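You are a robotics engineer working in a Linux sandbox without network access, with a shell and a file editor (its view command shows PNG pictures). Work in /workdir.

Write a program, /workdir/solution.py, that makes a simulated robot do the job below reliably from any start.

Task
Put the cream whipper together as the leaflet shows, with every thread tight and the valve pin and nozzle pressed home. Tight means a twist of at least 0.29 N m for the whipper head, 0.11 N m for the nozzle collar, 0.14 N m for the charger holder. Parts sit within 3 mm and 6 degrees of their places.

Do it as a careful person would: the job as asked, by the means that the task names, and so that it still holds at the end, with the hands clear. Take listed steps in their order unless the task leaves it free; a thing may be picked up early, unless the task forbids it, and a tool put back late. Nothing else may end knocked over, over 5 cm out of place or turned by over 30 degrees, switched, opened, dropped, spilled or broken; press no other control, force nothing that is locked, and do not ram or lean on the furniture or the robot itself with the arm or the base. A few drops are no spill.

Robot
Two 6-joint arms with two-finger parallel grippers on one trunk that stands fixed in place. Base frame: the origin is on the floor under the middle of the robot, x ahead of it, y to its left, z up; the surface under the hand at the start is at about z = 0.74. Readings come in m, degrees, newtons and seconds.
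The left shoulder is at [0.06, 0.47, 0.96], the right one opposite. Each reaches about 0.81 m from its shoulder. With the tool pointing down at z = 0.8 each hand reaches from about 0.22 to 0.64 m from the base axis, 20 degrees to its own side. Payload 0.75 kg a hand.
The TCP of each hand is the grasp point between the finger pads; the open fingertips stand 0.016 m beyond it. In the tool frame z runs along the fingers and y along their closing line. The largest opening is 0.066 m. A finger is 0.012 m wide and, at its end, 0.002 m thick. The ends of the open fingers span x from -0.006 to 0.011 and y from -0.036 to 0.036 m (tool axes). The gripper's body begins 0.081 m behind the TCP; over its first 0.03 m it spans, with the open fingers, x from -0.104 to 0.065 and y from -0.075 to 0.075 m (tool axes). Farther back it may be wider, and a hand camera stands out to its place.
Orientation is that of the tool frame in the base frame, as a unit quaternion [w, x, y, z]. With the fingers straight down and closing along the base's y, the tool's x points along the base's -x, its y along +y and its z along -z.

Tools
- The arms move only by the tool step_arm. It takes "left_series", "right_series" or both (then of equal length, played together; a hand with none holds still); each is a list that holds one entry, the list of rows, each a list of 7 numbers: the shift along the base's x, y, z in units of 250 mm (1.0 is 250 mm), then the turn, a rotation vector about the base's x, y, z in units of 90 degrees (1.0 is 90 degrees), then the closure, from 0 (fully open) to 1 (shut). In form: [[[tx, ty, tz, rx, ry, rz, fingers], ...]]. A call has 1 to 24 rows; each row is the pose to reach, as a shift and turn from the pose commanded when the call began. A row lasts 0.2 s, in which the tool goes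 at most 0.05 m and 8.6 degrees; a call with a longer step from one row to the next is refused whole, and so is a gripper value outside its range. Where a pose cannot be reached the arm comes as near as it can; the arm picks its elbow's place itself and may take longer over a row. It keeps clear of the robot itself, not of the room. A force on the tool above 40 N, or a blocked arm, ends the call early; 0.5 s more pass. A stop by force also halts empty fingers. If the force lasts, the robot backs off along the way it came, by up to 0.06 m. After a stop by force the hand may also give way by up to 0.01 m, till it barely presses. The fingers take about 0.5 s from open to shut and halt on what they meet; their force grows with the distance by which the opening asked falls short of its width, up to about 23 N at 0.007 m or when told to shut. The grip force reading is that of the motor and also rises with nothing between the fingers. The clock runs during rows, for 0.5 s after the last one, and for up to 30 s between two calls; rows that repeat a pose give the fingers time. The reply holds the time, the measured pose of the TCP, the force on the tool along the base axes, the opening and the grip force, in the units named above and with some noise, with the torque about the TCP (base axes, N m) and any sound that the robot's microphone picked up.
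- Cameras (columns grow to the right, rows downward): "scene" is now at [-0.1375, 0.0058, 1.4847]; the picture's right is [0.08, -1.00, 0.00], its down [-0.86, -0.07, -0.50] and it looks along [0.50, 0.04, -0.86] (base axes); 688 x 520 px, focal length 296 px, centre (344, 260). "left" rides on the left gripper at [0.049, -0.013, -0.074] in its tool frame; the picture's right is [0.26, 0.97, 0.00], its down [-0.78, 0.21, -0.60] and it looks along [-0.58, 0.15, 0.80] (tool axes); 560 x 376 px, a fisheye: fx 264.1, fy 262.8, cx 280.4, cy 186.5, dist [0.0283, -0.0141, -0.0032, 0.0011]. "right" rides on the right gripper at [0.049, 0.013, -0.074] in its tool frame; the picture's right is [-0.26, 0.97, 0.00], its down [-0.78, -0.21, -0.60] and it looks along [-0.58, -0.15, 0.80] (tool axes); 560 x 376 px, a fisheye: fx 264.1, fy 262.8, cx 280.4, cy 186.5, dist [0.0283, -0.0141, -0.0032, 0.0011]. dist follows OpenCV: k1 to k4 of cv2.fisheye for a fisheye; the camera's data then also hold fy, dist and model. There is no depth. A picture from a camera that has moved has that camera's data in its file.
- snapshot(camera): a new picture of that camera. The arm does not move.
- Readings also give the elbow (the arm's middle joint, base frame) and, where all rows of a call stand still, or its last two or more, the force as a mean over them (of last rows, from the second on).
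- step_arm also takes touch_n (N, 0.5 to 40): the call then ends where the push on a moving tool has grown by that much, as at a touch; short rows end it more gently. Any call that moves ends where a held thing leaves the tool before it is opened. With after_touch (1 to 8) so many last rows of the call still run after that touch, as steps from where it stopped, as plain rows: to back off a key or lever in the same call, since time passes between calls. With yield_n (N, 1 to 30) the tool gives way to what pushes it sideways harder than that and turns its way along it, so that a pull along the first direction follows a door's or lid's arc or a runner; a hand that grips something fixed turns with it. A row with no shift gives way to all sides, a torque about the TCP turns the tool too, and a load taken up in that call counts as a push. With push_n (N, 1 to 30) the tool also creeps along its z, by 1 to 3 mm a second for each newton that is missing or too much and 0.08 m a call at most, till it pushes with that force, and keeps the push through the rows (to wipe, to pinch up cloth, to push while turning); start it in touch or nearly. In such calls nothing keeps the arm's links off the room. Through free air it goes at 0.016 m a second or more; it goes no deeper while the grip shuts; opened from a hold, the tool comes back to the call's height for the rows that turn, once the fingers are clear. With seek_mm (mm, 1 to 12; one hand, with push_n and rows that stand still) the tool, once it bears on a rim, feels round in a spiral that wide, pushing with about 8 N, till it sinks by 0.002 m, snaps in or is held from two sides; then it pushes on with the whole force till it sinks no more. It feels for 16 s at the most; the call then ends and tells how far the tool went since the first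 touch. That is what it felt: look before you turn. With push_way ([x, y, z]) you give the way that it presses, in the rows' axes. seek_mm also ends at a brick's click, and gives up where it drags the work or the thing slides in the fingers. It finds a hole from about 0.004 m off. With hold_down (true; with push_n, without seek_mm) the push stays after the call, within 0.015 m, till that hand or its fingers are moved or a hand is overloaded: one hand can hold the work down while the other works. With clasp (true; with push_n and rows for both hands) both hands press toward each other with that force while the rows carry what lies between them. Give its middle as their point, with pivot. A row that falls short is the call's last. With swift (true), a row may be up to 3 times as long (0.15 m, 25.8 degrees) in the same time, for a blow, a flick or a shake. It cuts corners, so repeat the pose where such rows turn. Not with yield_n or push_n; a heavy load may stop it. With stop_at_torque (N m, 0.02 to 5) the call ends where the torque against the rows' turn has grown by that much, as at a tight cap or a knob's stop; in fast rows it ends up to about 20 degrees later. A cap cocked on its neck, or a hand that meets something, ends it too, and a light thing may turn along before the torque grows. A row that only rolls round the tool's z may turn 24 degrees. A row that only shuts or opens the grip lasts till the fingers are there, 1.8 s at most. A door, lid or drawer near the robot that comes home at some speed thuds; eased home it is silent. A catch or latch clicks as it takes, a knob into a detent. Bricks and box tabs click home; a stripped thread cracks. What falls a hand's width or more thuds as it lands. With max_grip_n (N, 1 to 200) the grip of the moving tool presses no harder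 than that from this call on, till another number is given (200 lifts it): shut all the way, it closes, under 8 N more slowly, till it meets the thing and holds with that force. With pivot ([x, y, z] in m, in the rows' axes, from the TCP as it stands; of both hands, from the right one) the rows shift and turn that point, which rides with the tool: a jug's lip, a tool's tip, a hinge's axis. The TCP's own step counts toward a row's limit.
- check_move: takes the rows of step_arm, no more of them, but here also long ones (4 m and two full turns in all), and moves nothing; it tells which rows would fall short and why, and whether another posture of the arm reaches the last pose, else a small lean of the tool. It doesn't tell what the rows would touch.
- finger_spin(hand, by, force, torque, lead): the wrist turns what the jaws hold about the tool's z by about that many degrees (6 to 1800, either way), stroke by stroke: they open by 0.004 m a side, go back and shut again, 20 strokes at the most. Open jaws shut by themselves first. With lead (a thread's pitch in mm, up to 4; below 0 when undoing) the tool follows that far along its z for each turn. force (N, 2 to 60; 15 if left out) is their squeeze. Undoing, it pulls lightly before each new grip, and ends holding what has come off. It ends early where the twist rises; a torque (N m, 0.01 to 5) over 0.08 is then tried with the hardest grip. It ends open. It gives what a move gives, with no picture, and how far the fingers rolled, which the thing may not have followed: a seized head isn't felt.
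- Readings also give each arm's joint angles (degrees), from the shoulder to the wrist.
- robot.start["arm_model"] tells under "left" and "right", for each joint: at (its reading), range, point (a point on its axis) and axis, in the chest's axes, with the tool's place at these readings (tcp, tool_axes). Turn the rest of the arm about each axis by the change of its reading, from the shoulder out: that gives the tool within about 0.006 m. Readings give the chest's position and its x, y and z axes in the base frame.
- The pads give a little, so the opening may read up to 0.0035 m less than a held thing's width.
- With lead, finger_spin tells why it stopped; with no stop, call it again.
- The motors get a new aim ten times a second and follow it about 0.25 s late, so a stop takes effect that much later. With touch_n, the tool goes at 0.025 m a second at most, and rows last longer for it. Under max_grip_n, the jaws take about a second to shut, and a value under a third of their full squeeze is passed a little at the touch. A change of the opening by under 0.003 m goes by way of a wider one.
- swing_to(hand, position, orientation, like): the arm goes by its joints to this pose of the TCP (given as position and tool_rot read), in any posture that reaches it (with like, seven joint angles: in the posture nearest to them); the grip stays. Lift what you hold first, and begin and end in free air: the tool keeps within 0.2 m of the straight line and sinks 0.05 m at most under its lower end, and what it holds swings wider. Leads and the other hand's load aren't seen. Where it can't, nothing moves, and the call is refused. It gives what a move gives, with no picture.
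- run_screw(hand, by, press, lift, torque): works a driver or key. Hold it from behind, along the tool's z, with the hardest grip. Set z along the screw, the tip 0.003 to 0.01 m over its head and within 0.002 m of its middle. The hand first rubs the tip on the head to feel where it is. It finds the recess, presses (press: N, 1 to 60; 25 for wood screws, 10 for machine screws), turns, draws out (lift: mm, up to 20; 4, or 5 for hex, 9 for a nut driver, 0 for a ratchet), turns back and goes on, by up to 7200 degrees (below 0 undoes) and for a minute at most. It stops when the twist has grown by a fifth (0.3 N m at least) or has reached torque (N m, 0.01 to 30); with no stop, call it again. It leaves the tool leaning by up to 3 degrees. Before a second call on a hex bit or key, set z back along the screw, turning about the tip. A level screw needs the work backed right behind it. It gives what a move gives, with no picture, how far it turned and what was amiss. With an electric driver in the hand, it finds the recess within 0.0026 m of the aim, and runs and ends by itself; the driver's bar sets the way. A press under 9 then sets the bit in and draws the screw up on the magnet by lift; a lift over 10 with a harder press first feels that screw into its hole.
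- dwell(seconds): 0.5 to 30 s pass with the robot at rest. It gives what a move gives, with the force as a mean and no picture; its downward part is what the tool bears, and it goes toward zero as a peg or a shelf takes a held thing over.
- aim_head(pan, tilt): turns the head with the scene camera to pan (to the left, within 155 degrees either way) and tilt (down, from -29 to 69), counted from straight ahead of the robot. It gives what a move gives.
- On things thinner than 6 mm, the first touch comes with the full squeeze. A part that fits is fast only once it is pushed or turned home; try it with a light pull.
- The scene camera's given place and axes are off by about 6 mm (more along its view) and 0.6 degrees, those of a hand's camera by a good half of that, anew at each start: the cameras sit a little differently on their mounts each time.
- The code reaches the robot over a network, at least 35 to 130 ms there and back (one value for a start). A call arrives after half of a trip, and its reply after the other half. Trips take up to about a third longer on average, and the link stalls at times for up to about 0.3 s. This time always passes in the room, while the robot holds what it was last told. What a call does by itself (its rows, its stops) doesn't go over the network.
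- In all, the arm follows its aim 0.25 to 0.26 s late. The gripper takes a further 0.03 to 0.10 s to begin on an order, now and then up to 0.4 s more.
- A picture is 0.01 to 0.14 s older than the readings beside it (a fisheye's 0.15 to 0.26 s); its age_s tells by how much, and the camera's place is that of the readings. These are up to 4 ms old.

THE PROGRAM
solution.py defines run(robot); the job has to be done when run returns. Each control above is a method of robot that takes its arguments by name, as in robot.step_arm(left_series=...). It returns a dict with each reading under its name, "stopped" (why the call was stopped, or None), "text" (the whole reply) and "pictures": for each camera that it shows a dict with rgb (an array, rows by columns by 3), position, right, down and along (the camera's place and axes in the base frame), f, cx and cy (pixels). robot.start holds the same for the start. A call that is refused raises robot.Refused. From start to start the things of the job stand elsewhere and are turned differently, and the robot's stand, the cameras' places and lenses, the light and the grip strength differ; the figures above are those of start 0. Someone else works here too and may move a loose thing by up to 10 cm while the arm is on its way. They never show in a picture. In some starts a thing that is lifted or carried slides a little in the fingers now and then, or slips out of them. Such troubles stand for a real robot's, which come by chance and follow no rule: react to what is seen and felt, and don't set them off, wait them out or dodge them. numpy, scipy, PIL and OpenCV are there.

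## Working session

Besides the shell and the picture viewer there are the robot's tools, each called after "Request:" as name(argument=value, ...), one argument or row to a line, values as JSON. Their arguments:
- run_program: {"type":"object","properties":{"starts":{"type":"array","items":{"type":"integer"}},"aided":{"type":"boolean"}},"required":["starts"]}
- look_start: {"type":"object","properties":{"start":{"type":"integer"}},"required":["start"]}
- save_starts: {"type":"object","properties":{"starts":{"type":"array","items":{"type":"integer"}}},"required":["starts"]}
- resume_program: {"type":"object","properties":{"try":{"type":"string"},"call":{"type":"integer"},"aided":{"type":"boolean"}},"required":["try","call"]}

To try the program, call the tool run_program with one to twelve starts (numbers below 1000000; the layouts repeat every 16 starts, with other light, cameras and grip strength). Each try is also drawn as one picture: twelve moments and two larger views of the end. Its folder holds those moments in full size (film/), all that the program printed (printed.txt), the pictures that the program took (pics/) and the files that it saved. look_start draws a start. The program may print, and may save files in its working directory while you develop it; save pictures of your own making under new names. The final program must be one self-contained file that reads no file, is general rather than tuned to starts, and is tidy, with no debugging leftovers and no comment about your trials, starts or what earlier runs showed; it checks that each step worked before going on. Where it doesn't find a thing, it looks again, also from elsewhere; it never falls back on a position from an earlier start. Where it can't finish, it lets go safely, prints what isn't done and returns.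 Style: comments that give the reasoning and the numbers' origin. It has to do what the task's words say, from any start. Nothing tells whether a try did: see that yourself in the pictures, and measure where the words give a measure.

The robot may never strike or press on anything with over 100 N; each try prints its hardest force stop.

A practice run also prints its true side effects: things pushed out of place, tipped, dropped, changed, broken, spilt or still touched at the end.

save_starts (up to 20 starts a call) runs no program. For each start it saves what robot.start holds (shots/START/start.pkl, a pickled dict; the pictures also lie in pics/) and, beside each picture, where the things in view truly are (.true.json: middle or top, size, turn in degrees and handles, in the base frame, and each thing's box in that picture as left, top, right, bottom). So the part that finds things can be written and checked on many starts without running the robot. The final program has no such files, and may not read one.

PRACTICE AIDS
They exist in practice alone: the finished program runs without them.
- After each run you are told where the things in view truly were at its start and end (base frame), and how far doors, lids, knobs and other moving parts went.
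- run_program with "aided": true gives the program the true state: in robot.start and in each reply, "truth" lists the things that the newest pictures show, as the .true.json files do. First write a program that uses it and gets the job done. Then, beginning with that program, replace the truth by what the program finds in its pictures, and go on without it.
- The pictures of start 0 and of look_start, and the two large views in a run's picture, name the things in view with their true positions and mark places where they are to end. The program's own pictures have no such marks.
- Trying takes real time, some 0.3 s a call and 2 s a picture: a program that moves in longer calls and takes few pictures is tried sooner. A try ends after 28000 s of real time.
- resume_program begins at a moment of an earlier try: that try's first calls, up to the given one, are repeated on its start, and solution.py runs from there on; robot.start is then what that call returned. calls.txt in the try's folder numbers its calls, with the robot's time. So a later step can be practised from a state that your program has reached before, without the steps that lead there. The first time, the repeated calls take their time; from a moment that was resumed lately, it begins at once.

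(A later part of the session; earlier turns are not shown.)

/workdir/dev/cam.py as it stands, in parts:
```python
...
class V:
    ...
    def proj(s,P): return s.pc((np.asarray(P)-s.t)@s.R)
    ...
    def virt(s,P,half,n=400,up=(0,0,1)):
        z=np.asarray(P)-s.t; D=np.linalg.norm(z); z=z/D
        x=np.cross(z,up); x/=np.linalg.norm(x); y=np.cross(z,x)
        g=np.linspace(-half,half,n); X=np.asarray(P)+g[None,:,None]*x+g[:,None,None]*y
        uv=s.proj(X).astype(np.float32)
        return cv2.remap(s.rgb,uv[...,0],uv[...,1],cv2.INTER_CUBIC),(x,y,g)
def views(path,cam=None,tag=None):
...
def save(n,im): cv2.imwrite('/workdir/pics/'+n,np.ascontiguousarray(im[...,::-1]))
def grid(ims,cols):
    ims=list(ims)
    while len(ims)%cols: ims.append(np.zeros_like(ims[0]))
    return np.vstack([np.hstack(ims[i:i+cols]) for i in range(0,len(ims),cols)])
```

View /workdir/pics/a.png

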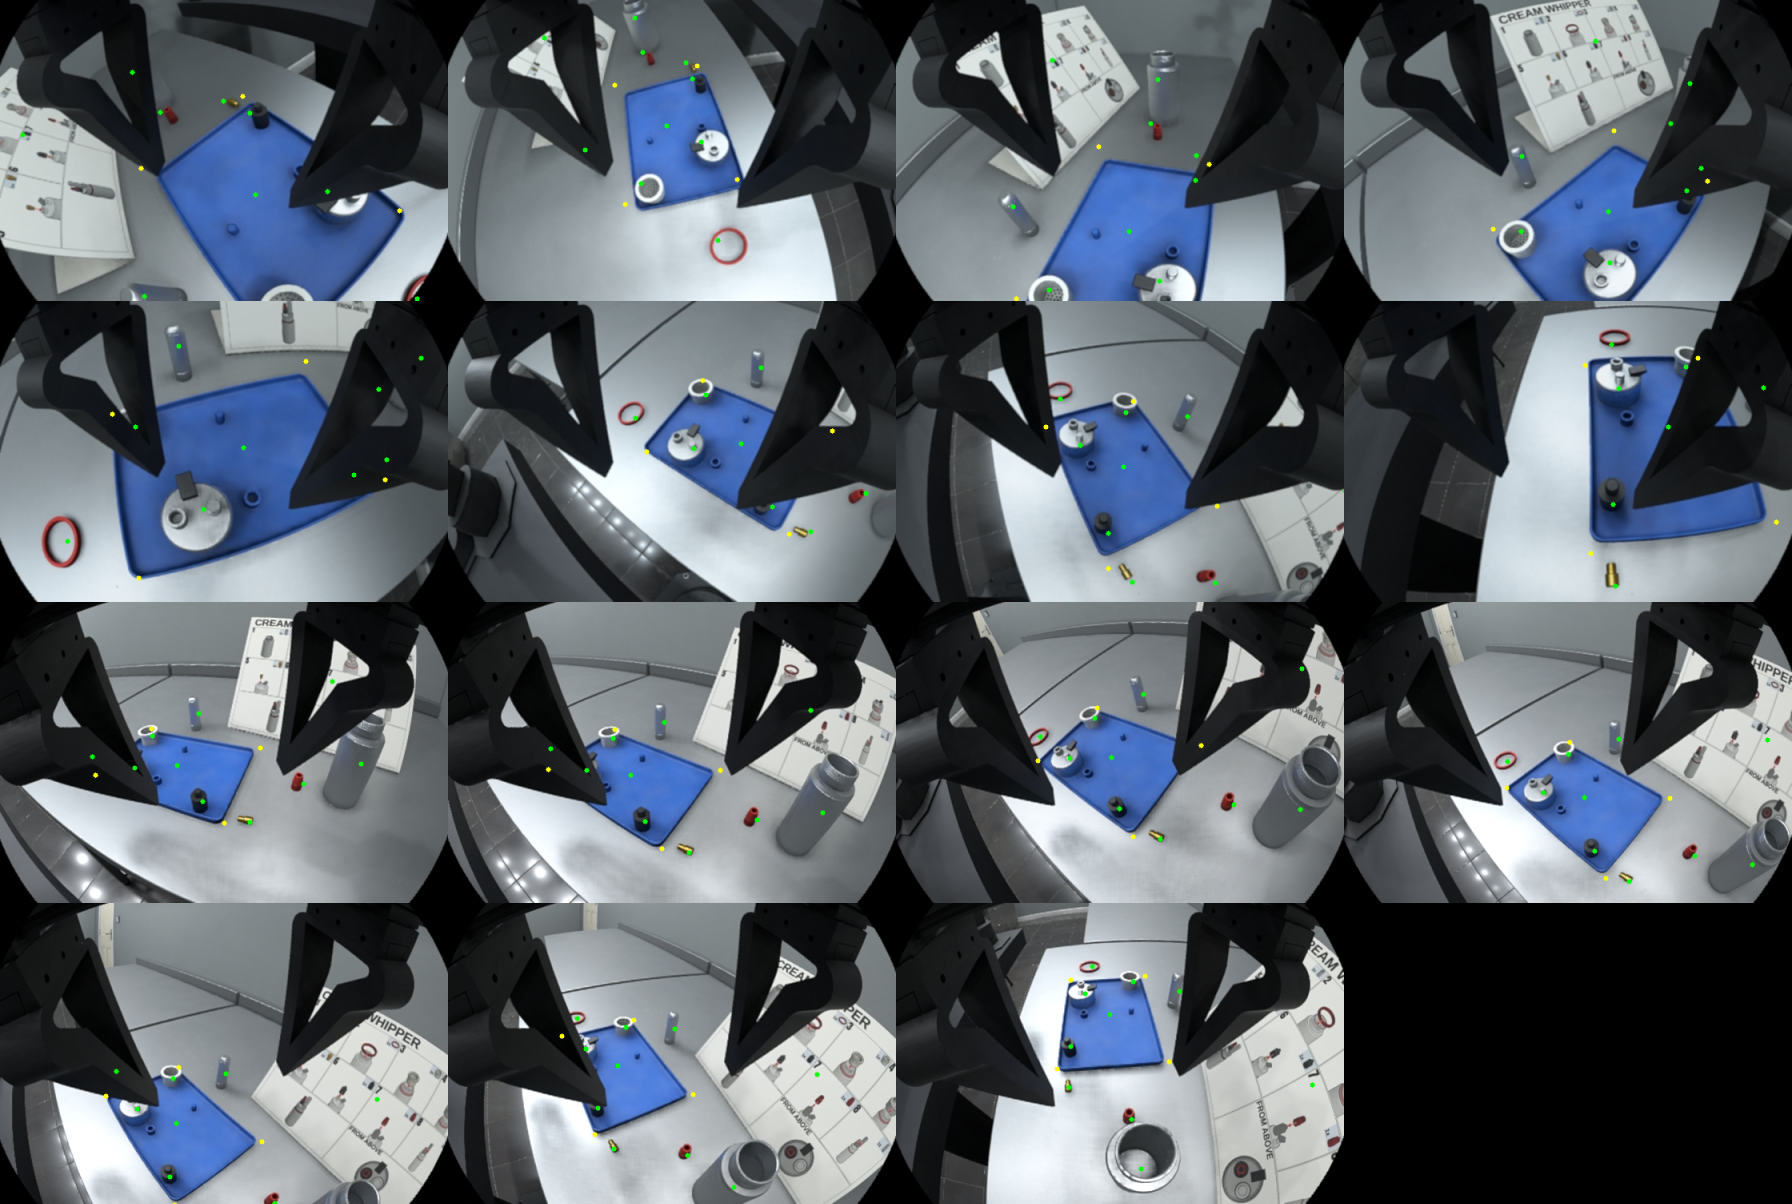

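```bash
cd /workdir; cat > dev/fit0.py <<'E'
from cam import *
from scipy.optimize import least_squares
def prep(v):
    if not hasattr(v,'img'):
        v.img=cv2.GaussianBlur(v.rgb.astype(np.float32),(0,0),0.6)
        g=v.rgb.max(2)
        dark=(cv2.GaussianBlur(g,(0,0),1)<62).astype(np.uint8)
        n,lab,st,_=cv2.connectedComponentsWithStats(cv2.morphologyEx(dark,cv2.MORPH_OPEN,np.ones((7,7),np.uint8)))
        m=np.isin(lab,[i for i in range(1,n) if st[i,4]>6000]).astype(np.uint8)
        v.mask=cv2.dilate(m,np.ones((9,9),np.uint8))>0
def samp(img,uv):
    return cv2.remap(img,uv[...,0].astype(np.float32),uv[...,1].astype(np.float32),cv2.INTER_LINEAR,borderMode=cv2.BORDER_REPLICATE)
def normals(v,P,T):
    u=v.proj(P); t=v.proj(P+T*1e-4)-u; t/=np.linalg.norm(t,axis=1,keepdims=True)+1e-12
    return u,np.c_[t[:,1],-t[:,0]],t
def search(v,P,T,L,img=None,thr=3,sig=None):
    prep(v); img=v.img if img is None else img
    u,n,t=normals(v,P,T); H,W=v.rgb.shape[:2]
    s=np.arange(-L-1,L+1.01,0.5)
    pr=sum(samp(img,u[:,None]+s[None,:,None]*n[:,None]+k*t[:,None]) for k in(-1,0,1))/3
    if pr.ndim==2: pr=pr[...,None]
    g=np.sqrt(((pr[:,2:]-pr[:,:-2])**2).mean(2)); s=s[1:-1]
    pk=(g[:,1:-1]>=g[:,:-2])&(g[:,1:-1]>g[:,2:])
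    sc=np.where(pk,g[:,1:-1]*np.exp(-.5*(s[1:-1]/(sig or L*0.8))**2),0); j=sc.argmax(1)+1; i=np.arange(len(u))
    a,b,c=g[i,j-1],g[i,j],g[i,j+1]; d=s[j]+0.25*(a-c)/np.minimum(a-2*b+c,-1e-6)
    q=u+d[:,None]*n
    ok=(sc.max(1)>0)&(b>thr)&(q[:,0]>3)&(q[:,0]<W-4)&(q[:,1]>3)&(q[:,1]<H-4)&(u[:,0]>3)&(u[:,0]<W-4)&(u[:,1]>3)&(u[:,1]<H-4)
    for z in(q,u):
        qi=np.clip(np.round(z).astype(int),0,[W-1,H-1]); ok&=~v.mask[qi[:,1],qi[:,0]]
    return q,n,ok,b
def tray_pts(cam,c,yaw,a=0.135,b=0.095,rc=0.012,h=0.018,a0=None):
    s=np.linspace(-1,1,40); P=[];T=[]
    for k,(l,w) in enumerate([(a,b),(b,a),(a,b),(b,a)]):
        an=np.radians(yaw+90*k); t=np.array([np.cos(an),np.sin(an),0]); n=np.array([t[1],-t[0],0])
        base=np.array([c[0],c[1],0.74])+n*w
        far=(cam-base)@n<0
        P.append(base+np.outer(s*(l-rc-.003),t)+[0,0,h if far else (a0 or 0)]); T.append(np.tile(t,(40,1)))
    return np.vstack(P),np.vstack(T)
def setpose(v,x): v.R=Rot.from_rotvec(x[:3]).as_matrix()@v.R0; v.t=v.t0+x[3:6]
def blue(v):
    prep(v); i=v.img; return ((i[...,2]-i[...,0])/(i.sum(2)+30)*400).astype(np.float32)
def fit_tray(v,c,yaw,x=None,Ls=(22,14,8,4,2.5),**k):
    x=np.zeros(6) if x is None else x; bl=blue(v)
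    for L in Ls:
        setpose(v,x); P,T=tray_pts(v.t,c,yaw,**k); q,n,ok,_=search(v,P,T,L,np.minimum(bl,80) if L>3 else None,thr=5,sig=L*2)
        def f(x):
            setpose(v,x); return np.r_[((v.proj(P[ok])-q[ok])*n[ok]).sum(1),x[:3]/0.1,x[3:]/0.02]
        r=least_squares(f,x,loss='cauchy',f_scale=max(L/6,.4)); x=r.x
    setpose(v,x); v.x=x; v.res=r.fun[:-6]; return x
E
python3 - <<'E'
import sys; sys.path.insert(0,'/workdir/dev')
from fit0 import *
np.set_printoptions(precision=2,suppress=True,linewidth=200)
vs,T=views('/workdir/runs/003_start0')
t=T['cream whipper parts tray']
for v in vs[:29]:
    x=fit_tray(v,t['centre'],t['yaw'])
    print(v.e['cam'],v.e['tag'],len(v.res),np.median(abs(v.res)).round(2),np.degrees(x[:3]),x[3:]*1000,v.e['st'][('left' if v.e['cam']=='scene' else v.e['cam'])+'_joint angles'])
v=vs[13]
im,_=v.virt([0.37,0.29,0.75],0.05,600); P,_T=tray_pts(v.t,t['centre'],t['yaw'])
im2,_=v.virt([0.55,0.1,0.75],0.05,600)
im3,_=vs[10].virt([0.408,0.238,0.766],0.05,600)
save('a.png',np.hstack([im,im2,im3]))
E
```

```text
scene  160 0.13 [-0.09 -1.72 -0.48] [-38.5    1.36   3.44] [31.8, -25.7, 0.0, 115.9, 0.3, 89.4, 31.8]
left cal 113 0.12 [-2.82 -2.45  1.1 ] [-3.92  2.42  8.35] [29.3, 24.2, 0.0, 89.0, 2.4, 53.3, -113.4]
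left cal 133 0.09 [-2.56 -2.9   0.13] [-3.82  2.15  8.18] [24.2, 24.6, 0.0, 72.0, -13.5, 81.1, -110.2]
left cal 103 0.11 [-1.91 -2.71  1.89] [-2.97  4.38  5.84] [19.3, 24.3, 0.0, 83.8, 16.1, 73.1, -106.2]
left cal 158 0.08 [-2.46 -2.45 -0.04] [-0.24  4.13  8.59] [22.3, 7.0, 0.0, 92.1, -14.1, 77.0, -90.1]
left cal 131 0.11 [-2.44 -2.65  0.83] [ 2.15 11.46  1.8 ] [8.4, 14.1, 0.0, 85.2, 2.9, 75.8, -92.1]
left cal 132 0.12 [-1.97 -2.69  0.94] [-2.34  4.63  6.45] [21.9, 4.9, 0.0, 107.6, 0.4, 74.5, -72.6]
left cal 93 0.14 [-3.75 -1.82  0.67] [ 0.71 12.04  5.45] [30.3, 13.6, 0.0, 96.7, 4.1, 58.7, -59.0]
left cal 143 0.11 [-0.58 -2.64  1.72] [-1.99  3.79 11.05] [13.9, 5.8, 0.0, 105.7, 14.7, 76.0, -69.2]
left cal 115 0.08 [-1.97 -3.05  0.35] [-5.24  5.13  8.03] [19.2, -10.6, 0.0, 117.5, -10.5, 70.0, -45.6]
left cal 106 0.24 [-3.11 -5.53  0.03] [-17.59   4.9   -4.04] [32.6, 9.0, 0.0, 100.6, -6.2, 61.1, -24.0]
left cal 129 0.14 [-0.89 -3.49  2.12] [-21.33 -13.82   4.74] [47.8, -10.1, 0.0, 121.1, 3.4, 66.7, -0.3]
left cal 110 0.14 [-1.66 -3.11  0.9 ] [-7.29 -2.15  2.96] [33.2, 29.9, 0.0, 80.7, -4.3, 80.7, -7.3]
left cal 111 0.11 [-1.43 -2.95  1.23] [-6.26 -3.41  3.69] [35.5, 28.8, 0.0, 87.7, 1.5, 74.4, 1.1]
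left cal 124 0.09 [-2.23 -4.96  0.34] [-23.97  -2.87  -6.26] [43.8, -6.0, 0.0, 105.4, -10.6, 79.1, 13.8]
left cal 119 0.09 [-1.11 -4.23  1.87] [-17.89  -4.52  -1.74] [42.4, 2.3, 0.0, 117.1, 15.2, 63.6, 26.2]
left cal 110 0.08 [-2.5  -2.66  1.09] [-12.91  -0.5    7.05] [48.1, 25.7, 0.0, 69.4, 7.5, 102.2, 71.9]
left cal 122 0.08 [-2.38 -2.38  0.57] [-11.48  -4.14   5.68] [51.0, 22.3, 0.0, 82.9, -8.3, 86.0, 90.2]
left cal 131 0.08 [-2.83 -2.01  0.81] [-21.71  -4.18   9.76] [65.1, 24.2, 0.0, 69.2, 6.4, 84.6, 104.2]
left cal 128 0.06 [-2.2  -1.91  0.79] [-9.81 -6.86  8.67] [53.1, 30.6, 0.0, 63.6, -2.5, 82.6, 100.9]
left cal 141 0.08 [-2.88 -1.58 -0.23] [-22.24  -7.6    8.86] [70.0, 25.2, 0.0, 74.9, -17.8, 76.1, 122.9]
left cal 130 0.08 [-2.53 -1.6   0.74] [-10.22  -8.45   9.49] [57.8, 39.2, 0.0, 63.6, -4.6, 84.5, 114.0]
left cal 124 0.13 [-1.59 -1.76  1.68] [-3.63 -6.6   7.18] [48.1, 39.6, 0.0, 67.7, 10.9, 78.7, 122.5]
left rep 92 0.08 [-2.03 -3.39  1.03] [-16.46  -4.15   2.55] [48.9, 14.6, 0.0, 97.8, 0.2, 67.5, 48.8]
left rep 93 0.07 [-1.87 -3.27  1.08] [-16.05  -5.31   2.88] [48.9, 15.2, 0.0, 97.3, 0.0, 67.8, 48.6]
left rep 91 0.09 [-2.14 -2.9   0.96] [-15.09  -4.96   5.22] [48.9, 15.0, 0.0, 97.5, 0.0, 68.0, 49.1]
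left rep 95 0.07 [-2.06 -3.35  0.98] [-16.32  -4.16   2.82] [49.0, 14.5, 0.0, 98.0, 0.0, 67.5, 48.9]
left rep 92 0.09 [-2.05 -3.22  1.02] [-15.66  -4.63   2.96] [48.9, 15.0, 0.0, 97.9, 0.1, 67.2, 48.9]
left rep 92 0.07 [-1.94 -3.32  1.01] [-16.2   -4.92   2.75] [48.9, 14.9, 0.0, 97.4, 0.0, 67.7, 49.2]
```

View /workdir/pics/a.png

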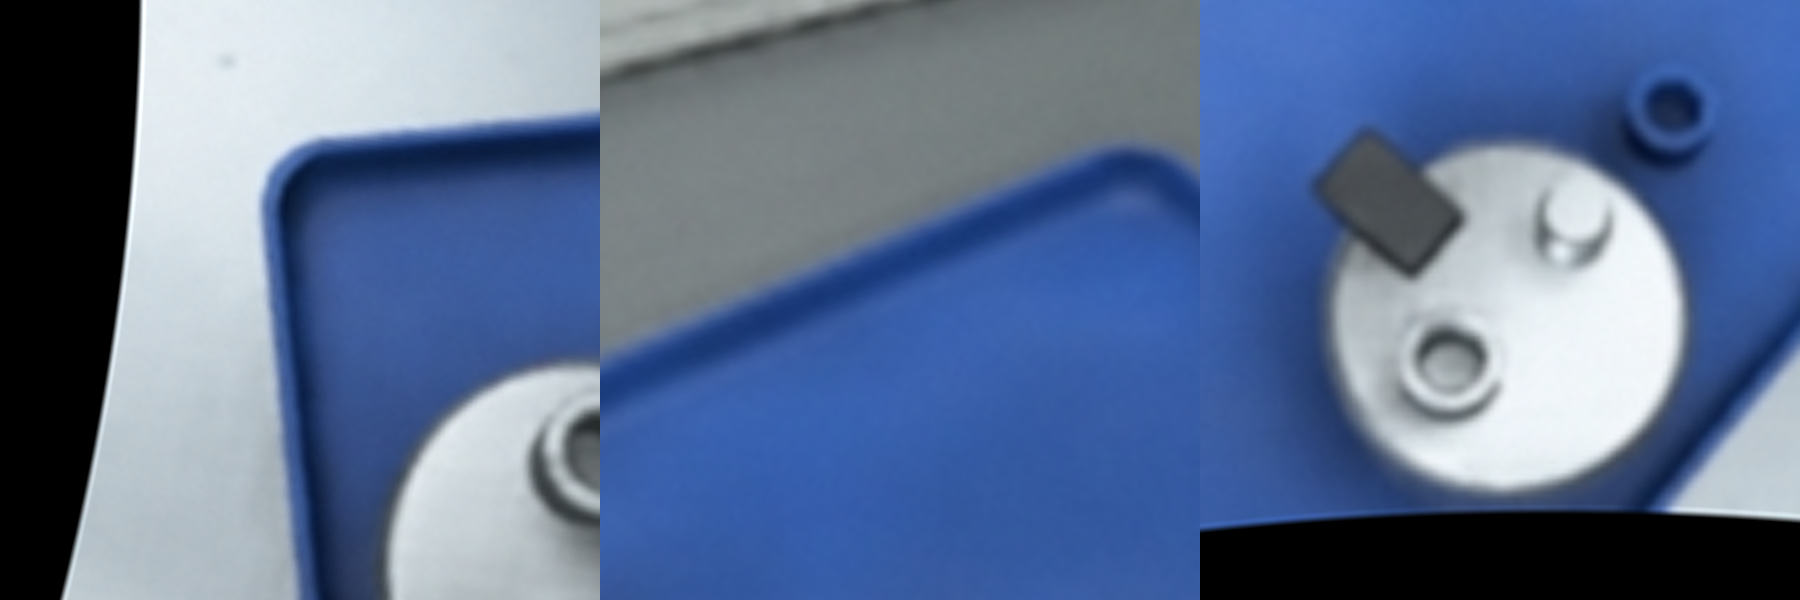

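```bash
cd /workdir; cat > dev/ba.py <<'E'
from fit0 import *
S0=dict(ta=135,tb=95,th=18,t0=0,ta0=135,tb0=95,
 bR=33,bz1=127,bR2=30.5,bz2=131,nR=23.5,nz=152,nI=20,
 gR=30,gI=24.8,gh=8,
 sR=23.5,sI=17,sb=19,sz=25,sh=32,
 hR=30,hz=26,hRt=29,hzt=27,
 oX=-15,oY=0,oR=8,oI=4.5,oz=38,iX=15,iY=0,iR=6.5,iz=38,
 cR=12,cz=27,cs=5.5,ch=39,cst=4.5,
 zR=9,zz=12,zt=6.5,zh=30,zI=4,
 kR=12.5,kz=80,kt=8,kh=87,
 pr=4,pz=11,pR=6,ph=22)
def solids(s):
    # name: list of (offset, profile, circle idx, silhouette seg idx)
    return {
 'whipper bottle':[((0,0),[(0,0),(s['bR'],0),(s['bR'],s['bz1']),(s['bR2'],s['bz2']),(s['nR'],s['bz2']),(s['nR'],s['nz']),(s['nI'],s['nz']),(s['nI'],100),(0,100)],[1,2,3,4,5,6],[1,4])],
 'neck gasket':[((0,0),[(s['gI'],0),(s['gR'],0),(s['gR'],s['gh']),(s['gI'],s['gh'])],[0,1,2,3],[])],
 'neck sieve':[((0,0),[(0,0),(s['sb'],0),(s['sb'],s['sz']),(s['sR'],s['sz']),(s['sR'],s['sh']),(s['sI'],s['sh']),(s['sI'],3),(0,3)],[1,3,4,5],[1,3])],
 'whipper head':[((0,0),[(0,0),(s['hR'],0),(s['hR'],s['hz']),(s['hRt'],s['hzt']),(0,s['hzt'])],[1,3],[1]),
    ((s['oX'],s['oY']),[(0,s['hzt']),(s['oR'],s['hzt']),(s['oR'],s['oz']),(s['oI'],s['oz']),(s['oI'],s['hzt']+1),(0,s['hzt']+1)],[1,2,3],[1]),
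    ((s['iX'],s['iY']),[(0,s['hzt']),(s['iR'],s['hzt']),(s['iR'],s['iz']),(0,s['iz'])],[1,2],[1])],
 'nozzle collar':[((0,0),[(0,0),(s['cR'],0),(s['cR'],s['cz']),(s['cs'],s['cz']),(s['cs'],s['ch']-2),(s['cst'],s['ch']),(0,s['ch'])],[1,2,5],[1,3])],
 'piping nozzle':[((0,0),[(0,0),(s['zR'],0),(s['zR'],s['zz']),(s['zt'],s['zh']),(s['zI'],s['zh']),(s['zI'],5),(0,5)],[1,3,4],[1,2])],
 'charger holder':[((0,0),[(0,0),(s['kR'],0),(s['kR'],s['kz']),(s['kt'],s['kh']),(0,s['kh'])],[1,3],[1])],
 'valve pin':[((0,0),[(0,0),(s['pr'],0),(s['pr'],s['pz']),(s['pR'],s['pz']),(s['pR'],s['ph']),(0,s['ph'])],[1,3,4],[1,3])]}
def origin(t,o):
    a=np.radians(t['yaw']+o[3]); Rm=Rot.from_rotvec([0,0,a]).as_matrix()
    c=np.array([t['centre'][0],t['centre'][1],t['foot_top_z'][0]])+np.array(o[:3])/1000
    if t['name']=='whipper head': c=c-Rm@[0,0.003,0]
    return c,Rm
def edges(parts,c,Rm,cam):
    P=[];T=[];ID=[]
    for k,(off,pr,ci,si) in enumerate(parts):
        pr=np.array(pr,float)/1000; o=np.array([off[0],off[1],0])/1000; C=(cam-c)@Rm-o
        for i in ci:
            n=36 if i>=0 else 0; a=np.arange(n)*2*np.pi/n
            P.append(o+np.c_[pr[i,0]*np.cos(a),pr[i,0]*np.sin(a),np.full(n,pr[i,1])]); T.append(np.c_[-np.sin(a),np.cos(a),np.zeros(n)]); ID+=[(k,'c',i)]*n
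        for i in si:
            (r0,z0),(r1,z1)=pr[i],pr[i+1]; d=np.hypot(C[0],C[1]); ph=np.arctan2(C[1],C[0])
            cs=(r0+(r1-r0)/(z1-z0)*(C[2]-z0))/d
            for sg in(-1,1):
                a=ph+sg*np.arccos(np.clip(cs,-1,1)); u=np.linspace(.12,.88,8); r=r0+(r1-r0)*u
                P.append(o+np.c_[r*np.cos(a),r*np.sin(a),z0+(z1-z0)*u]); t=np.array([(r1-r0)*np.cos(a),(r1-r0)*np.sin(a),z1-z0]); T.append(np.tile(t/np.linalg.norm(t),(8,1))); ID+=[(k,'s',i)]*8
    return np.vstack(P)@Rm.T+c,np.vstack(T)@Rm.T,ID
def raster(pr):
    m=np.zeros((700,160),np.uint8); p=np.array(pr,float)*4; p[p[:,0]==0,0]=-8
    cv2.fillPoly(m,[np.round(p).astype(np.int32)],1); return cv2.erode(m,np.ones((3,3),np.uint8),borderValue=1)
def hidden(P,cam,occ):
    d=cam-P; d/=np.linalg.norm(d,axis=1,keepdims=True); st=np.r_[np.arange(0.0007,0.02,0.001),np.arange(0.02,0.2,0.003)]
    X=P[:,None]+st[None,:,None]*d[:,None]; h=np.zeros(len(P),bool)
    for c,Rm,m in occ:
        Y=(X-c)@Rm*4000; r=np.hypot(Y[...,0],Y[...,1]).astype(int); z=np.floor(Y[...,2]).astype(int)
        ok=(r<160)&(z>=1)&(z<700); h|=(ok&(m[np.clip(z,0,699),np.clip(r,0,159)]>0)).any(1)
    return h
def tray2(cam,t,s,o):
    u=np.linspace(-1,1,30); P=[];T=[];ID=[]; c,Rm=origin(t,o)
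    for k in range(4):
        an=np.radians(90*k); tt=Rm@[np.cos(an),np.sin(an),0]; n=np.array([tt[1],-tt[0],0])
        l,w=(0.135,0.095) if k%2==0 else (0.095,0.135)
        far=(cam-c-n*w)@n<-0.0
        key=('tb' if k%2==0 else 'ta')
        P.append(c+n*s[key if far else key+'0']/1000+np.outer(u*(l-.018),tt)+[0,0,(s['th'] if far else s['t0'])/1000]); T.append(np.tile(tt,(30,1))); ID+=[(0,'far' if far else 'near',k)]*30
    return np.vstack(P),np.vstack(T),ID
TR='cream whipper parts tray'
def model(name,t,s,o,cam):
    if name==TR: return tray2(cam,t,s,o)
    c,Rm=origin(t,o); return edges(solids(s)[name],c,Rm,cam)
def occl(T,s,O):
    occ=[]
    for n,parts in solids(s).items():
        if n in O:
            c,Rm=origin(T[n],O[n])
            for off,pr,_,_ in parts: occ.append((c+Rm@[off[0]/1000,off[1]/1000,0],Rm,raster(pr)))
    return occ
def run_ba(sets,s,free,Ls,prior=3.,rep=True):
    for L in Ls:
        keys=[('s',k) for k in free]; 
        for a,(vs,T,O) in enumerate(sets):
            keys+=[('o',a,n,j) for n in O for j in (0,1,3)]+[('v',a,i,j) for i in range(len(vs)) for j in range(6)]
        ix={k:i for i,k in enumerate(keys)}; blocks=[]; stats={}
        for a,(vs,T,O) in enumerate(sets):
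            occ=occl(T,s,O)
            for i,v in enumerate(vs):
                setpose(v,v.x)
                for n in O:
                    if n!=TR and (np.linalg.norm(np.array(T[n]['centre'])-v.t)>0.45 or (v.proj(np.array(T[n]['centre']))-v.c).__abs__().max()>300): continue
                    P,Tn,ID=model(n,T[n],s,O[n],v.t); q,nn,ok,g=search(v,P,Tn,L,thr=4)
                    if ok.sum()<6: continue
                    ok[ok]=~hidden(P[ok],v.t,occ)
                    if ok.sum()<6: continue
                    f=lambda P:((v.proj(P[ok])-q[ok])*nn[ok]).sum(1)
                    r=f(P); J=[];I=[]
                    for k in free:
                        if k[0] not in dict(zip([TR,'whipper bottle','neck gasket','neck sieve','whipper head','nozzle collar','piping nozzle','charger holder','valve pin'],['t','bn','g','s','hoi','c','z','k','p']))[n]: continue
                        J.append((f(model(n,T[n],{**s,k:s[k]+.01},O[n],v.t)[0])-r)/.01); I.append(ix['s',k])
                    for j in(0,1,3):
                        o=O[n].copy(); o[j]+=.01; J.append((f(model(n,T[n],s,o,v.t)[0])-r)/.01); I.append(ix['o',a,n,j])
                    for j in range(6):
                        x=v.x.copy(); x[j]+=1e-5; setpose(v,x); J.append((f(P)-r)/1e-5); I.append(ix['v',a,i,j])
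                    setpose(v,v.x); blocks.append((np.array(I),np.array(J).T,r,1. if n!=TR else .5))
                    for d,rr in zip([d for d,k in zip(ID,ok) if k],r): stats.setdefault((n,)+d,[]).append(rr)
        N=len(keys); pw=np.zeros(N); pv=np.zeros(N)
        for k,i in ix.items():
            if k[0]=='s': pw[i]=1/prior; pv[i]=s[k[1]]-S0[k[1]]
            elif k[0]=='o': pw[i]=(10/0.3 if k[3]<2 else 10/.5) if not(k[2]=='whipper head') else 1; pv[i]=sets[k[1]][2][k[2]][k[3]]
            else: pw[i]=1/0.1 if k[3]<3 else 1/0.01; pv[i]=sets[k[1]][0][k[2]].x[k[3]]
        dx=np.zeros(N)
        for it in range(6):
            H=np.diag(pw**2); b=pw**2*pv
            for I,J,r,w0 in blocks:
                e=r+J@dx[I]; w=w0*4/(1+(e/max(.35,L/6))**2)
                H[np.ix_(I,I)]+=J.T@(J*w[:,None]); b[I]+=J.T@(w*r)
            dx=-np.linalg.solve(H,b)
        for k,i in ix.items():
            if k[0]=='s': s[k[1]]+=dx[i]
            elif k[0]=='o': sets[k[1]][2][k[2]][k[3]]+=dx[i]
            else: sets[k[1]][0][k[2]].x[k[3]]+=dx[i]
        print('L',L,'med',np.median(np.abs(np.concatenate([b[2] for b in blocks]))).round(3))
    for vs,T,O in sets:
        for v in vs: setpose(v,v.x)
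    return stats
def overlay(v,name,T,s,O,half,n=360,draw=True):
    t=T[name]; im,(x,y,g)=v.virt(np.array(t['centre']),half,n); im=im.copy()
    if draw:
        P,_,_=model(name,t,s,O[name],v.t); P=P[~hidden(P,v.t,occl(T,s,O))]
        C=np.array(t['centre']); z=C-v.t; D=np.linalg.norm(z); z/=D; Q=P-v.t; Q=v.t+Q*(D/(Q@z))[:,None]-C
        for a,b in zip(Q@x,Q@y): cv2.circle(im,(int((a/half+1)*(n-1)/2*4),int((b/half+1)*(n-1)/2*4)),5,(0,255,0),-1,cv2.LINE_AA,2)
    return im
E
cat > dev/ba1.py <<'E'
from ba import *
np.set_printoptions(precision=2,suppress=True,linewidth=200)
sets=[]
for st in(0,1,5):
    vs,T=views(f'/workdir/runs/003_start{st}'); vs=[v for v in vs if v.e['tag'] in('cal','rep')]
    t=T[TR]
    for v in vs: fit_tray(v,t['centre'],t['yaw'])
    O={n:np.zeros(4) for n in T if (n==TR or n in solids(S0)) and T[n]['tilt']==0}
    sets.append((vs,T,O))
s=dict(S0)
run_ba(sets,s,[],(8,6,4))
free=[k for k in S0 if k not in('th','t0','nz','sh','kh','ph')]
st=run_ba(sets,s,free,(3,3,2.5,2,2))
print({k:round(float(v),2) for k,v in s.items()})
for vs,T,O in sets:
    print({n[:12]:o.round(1).tolist() for n,o in O.items()})
    for v in vs:
        for a in('img','mask'): v.__dict__.pop(a,None)
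pickle.dump((sets,s),open('/workdir/dev/ba1.pkl','wb'))
E
cd dev; time python3 ba1.py
```

```text
L 8 med 1.873
L 6 med 0.941
L 4 med 0.67
L 3 med 0.542
L 3 med 0.445
L 2.5 med 0.391
L 2 med 0.353
L 2 med 0.342
{'ta': 128.71, 'tb': 90.7, 'th': 18.0, 't0': 0.0, 'ta0': 134.05, 'tb0': 94.12, 'bR': 32.61, 'bz1': 124.24, 'bR2': 30.9, 'bz2': 130.73, 'nR': 23.75, 'nz': 152.0, 'nI': 20.97, 'gR': 29.9, 'gI': 24.9, 'gh': 7.61, 'sR': 23.72, 'sI': 16.98, 'sb': 19.41, 'sz': 31.79, 'sh': 32.0, 'hR': 29.8, 'hz': 26.0, 'hRt': 29.0, 'hzt': 30.5, 'oX': -14.13, 'oY': -0.03, 'oR': 6.46, 'oI': 5.99, 'oz': 40.39, 'iX': 15.92, 'iY': 1.0, 'iR': 5.2, 'iz': 41.06, 'cR': 11.72, 'cz': 26.94, 'cs': 6.08, 'ch': 38.02, 'cst': 4.66, 'zR': 8.29, 'zz': 24.96, 'zt': 4.13, 'zh': 30.94, 'zI': 4.13, 'kR': 12.25, 'kz': 80.0, 'kt': 7.07, 'kh': 87.0, 'pr': 3.24, 'pz': 5.64, 'pR': 5.56, 'ph': 22.0}
{'whipper bott': [-0.0, 0.0, 0.0, 0.0], 'neck gasket': [0.0, 0.0, 0.0, 0.0], 'neck sieve': [-0.1, 0.0, 0.0, -0.0], 'whipper head': [-0.1, 0.3, 0.0, -0.6], 'nozzle colla': [0.0, 0.0, 0.0, -0.0], 'piping nozzl': [0.1, -0.1, 0.0, -0.0], 'charger hold': [0.0, -0.1, 0.0, 0.0], 'cream whippe': [-0.0, 0.0, 0.0, 0.0]}
{'whipper bott': [0.0, -0.0, 0.0, 0.0], 'neck gasket': [0.0, 0.0, 0.0, -0.0], 'neck sieve': [0.0, 0.0, 0.0, -0.0], 'whipper head': [0.5, -0.0, 0.0, 0.1], 'valve pin': [-0.1, 0.1, 0.0, 0.0], 'nozzle colla': [0.1, 0.0, 0.0, 0.0], 'piping nozzl': [0.0, 0.0, 0.0, -0.0], 'charger hold': [-0.1, -0.1, 0.0, 0.0], 'cream whippe': [-0.1, -0.1, 0.0, -0.0]}
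{'whipper bott': [0.0, 0.0, 0.0, -0.0], 'neck gasket': [-0.0, 0.0, 0.0, 0.0], 'neck sieve': [-0.0, -0.0, 0.0, 0.0], 'whipper head': [0.4, 0.4, 0.0, 0.6], 'valve pin': [-0.0, 0.0, 0.0, -0.0], 'nozzle colla': [-0.0, 0.0, 0.0, -0.0], 'piping nozzl': [0.0, -0.1, 0.0, 0.0], 'charger hold': [-0.0, 0.0, 0.0, -0.0], 'cream whippe': [-0.0, 0.0, 0.0, -0.1]}
real	3m43.360s
user	3m37.292s
sys	0m2.197s
```

```bash
cd /workdir/dev; cat > ov.py <<'E'
from ba import *
import sys
sets,s=pickle.load(open(sys.argv[1],'rb')); rows=[]
for name in sys.argv[2:]:
    name=[n for n in solids(s) if name in n][0]; c=[]
    for vs,T,O in sets:
        if name not in O: continue
        for v in vs:
            if v.e['tag']!='cal': continue
            C=np.array(T[name]['centre']); u=v.proj(C); 
            if not(50<u[0]<510 and 35<u[1]<340): continue
            prep(v)
            if v.mask[int(u[1])-12:int(u[1])+12,int(u[0])-12:int(u[0])+12].mean()>.1: continue
            d=C-v.t; c.append((np.linalg.norm(d)*(1+.8*abs(d[2])/np.linalg.norm(d))**2,v,T,O))
    c.sort(key=lambda a:a[0]); half=max(T[name]['size'])*0.66
    for _,v,T,O in c[:3]: rows+=[overlay(v,name,T,s,O,half,300,False),overlay(v,name,T,s,O,half,300)]
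save('a.png',grid(rows,6))
E
python3 ov.py ba1.pkl bottle head sieve collar piping holder
```

```text
(no output)
```

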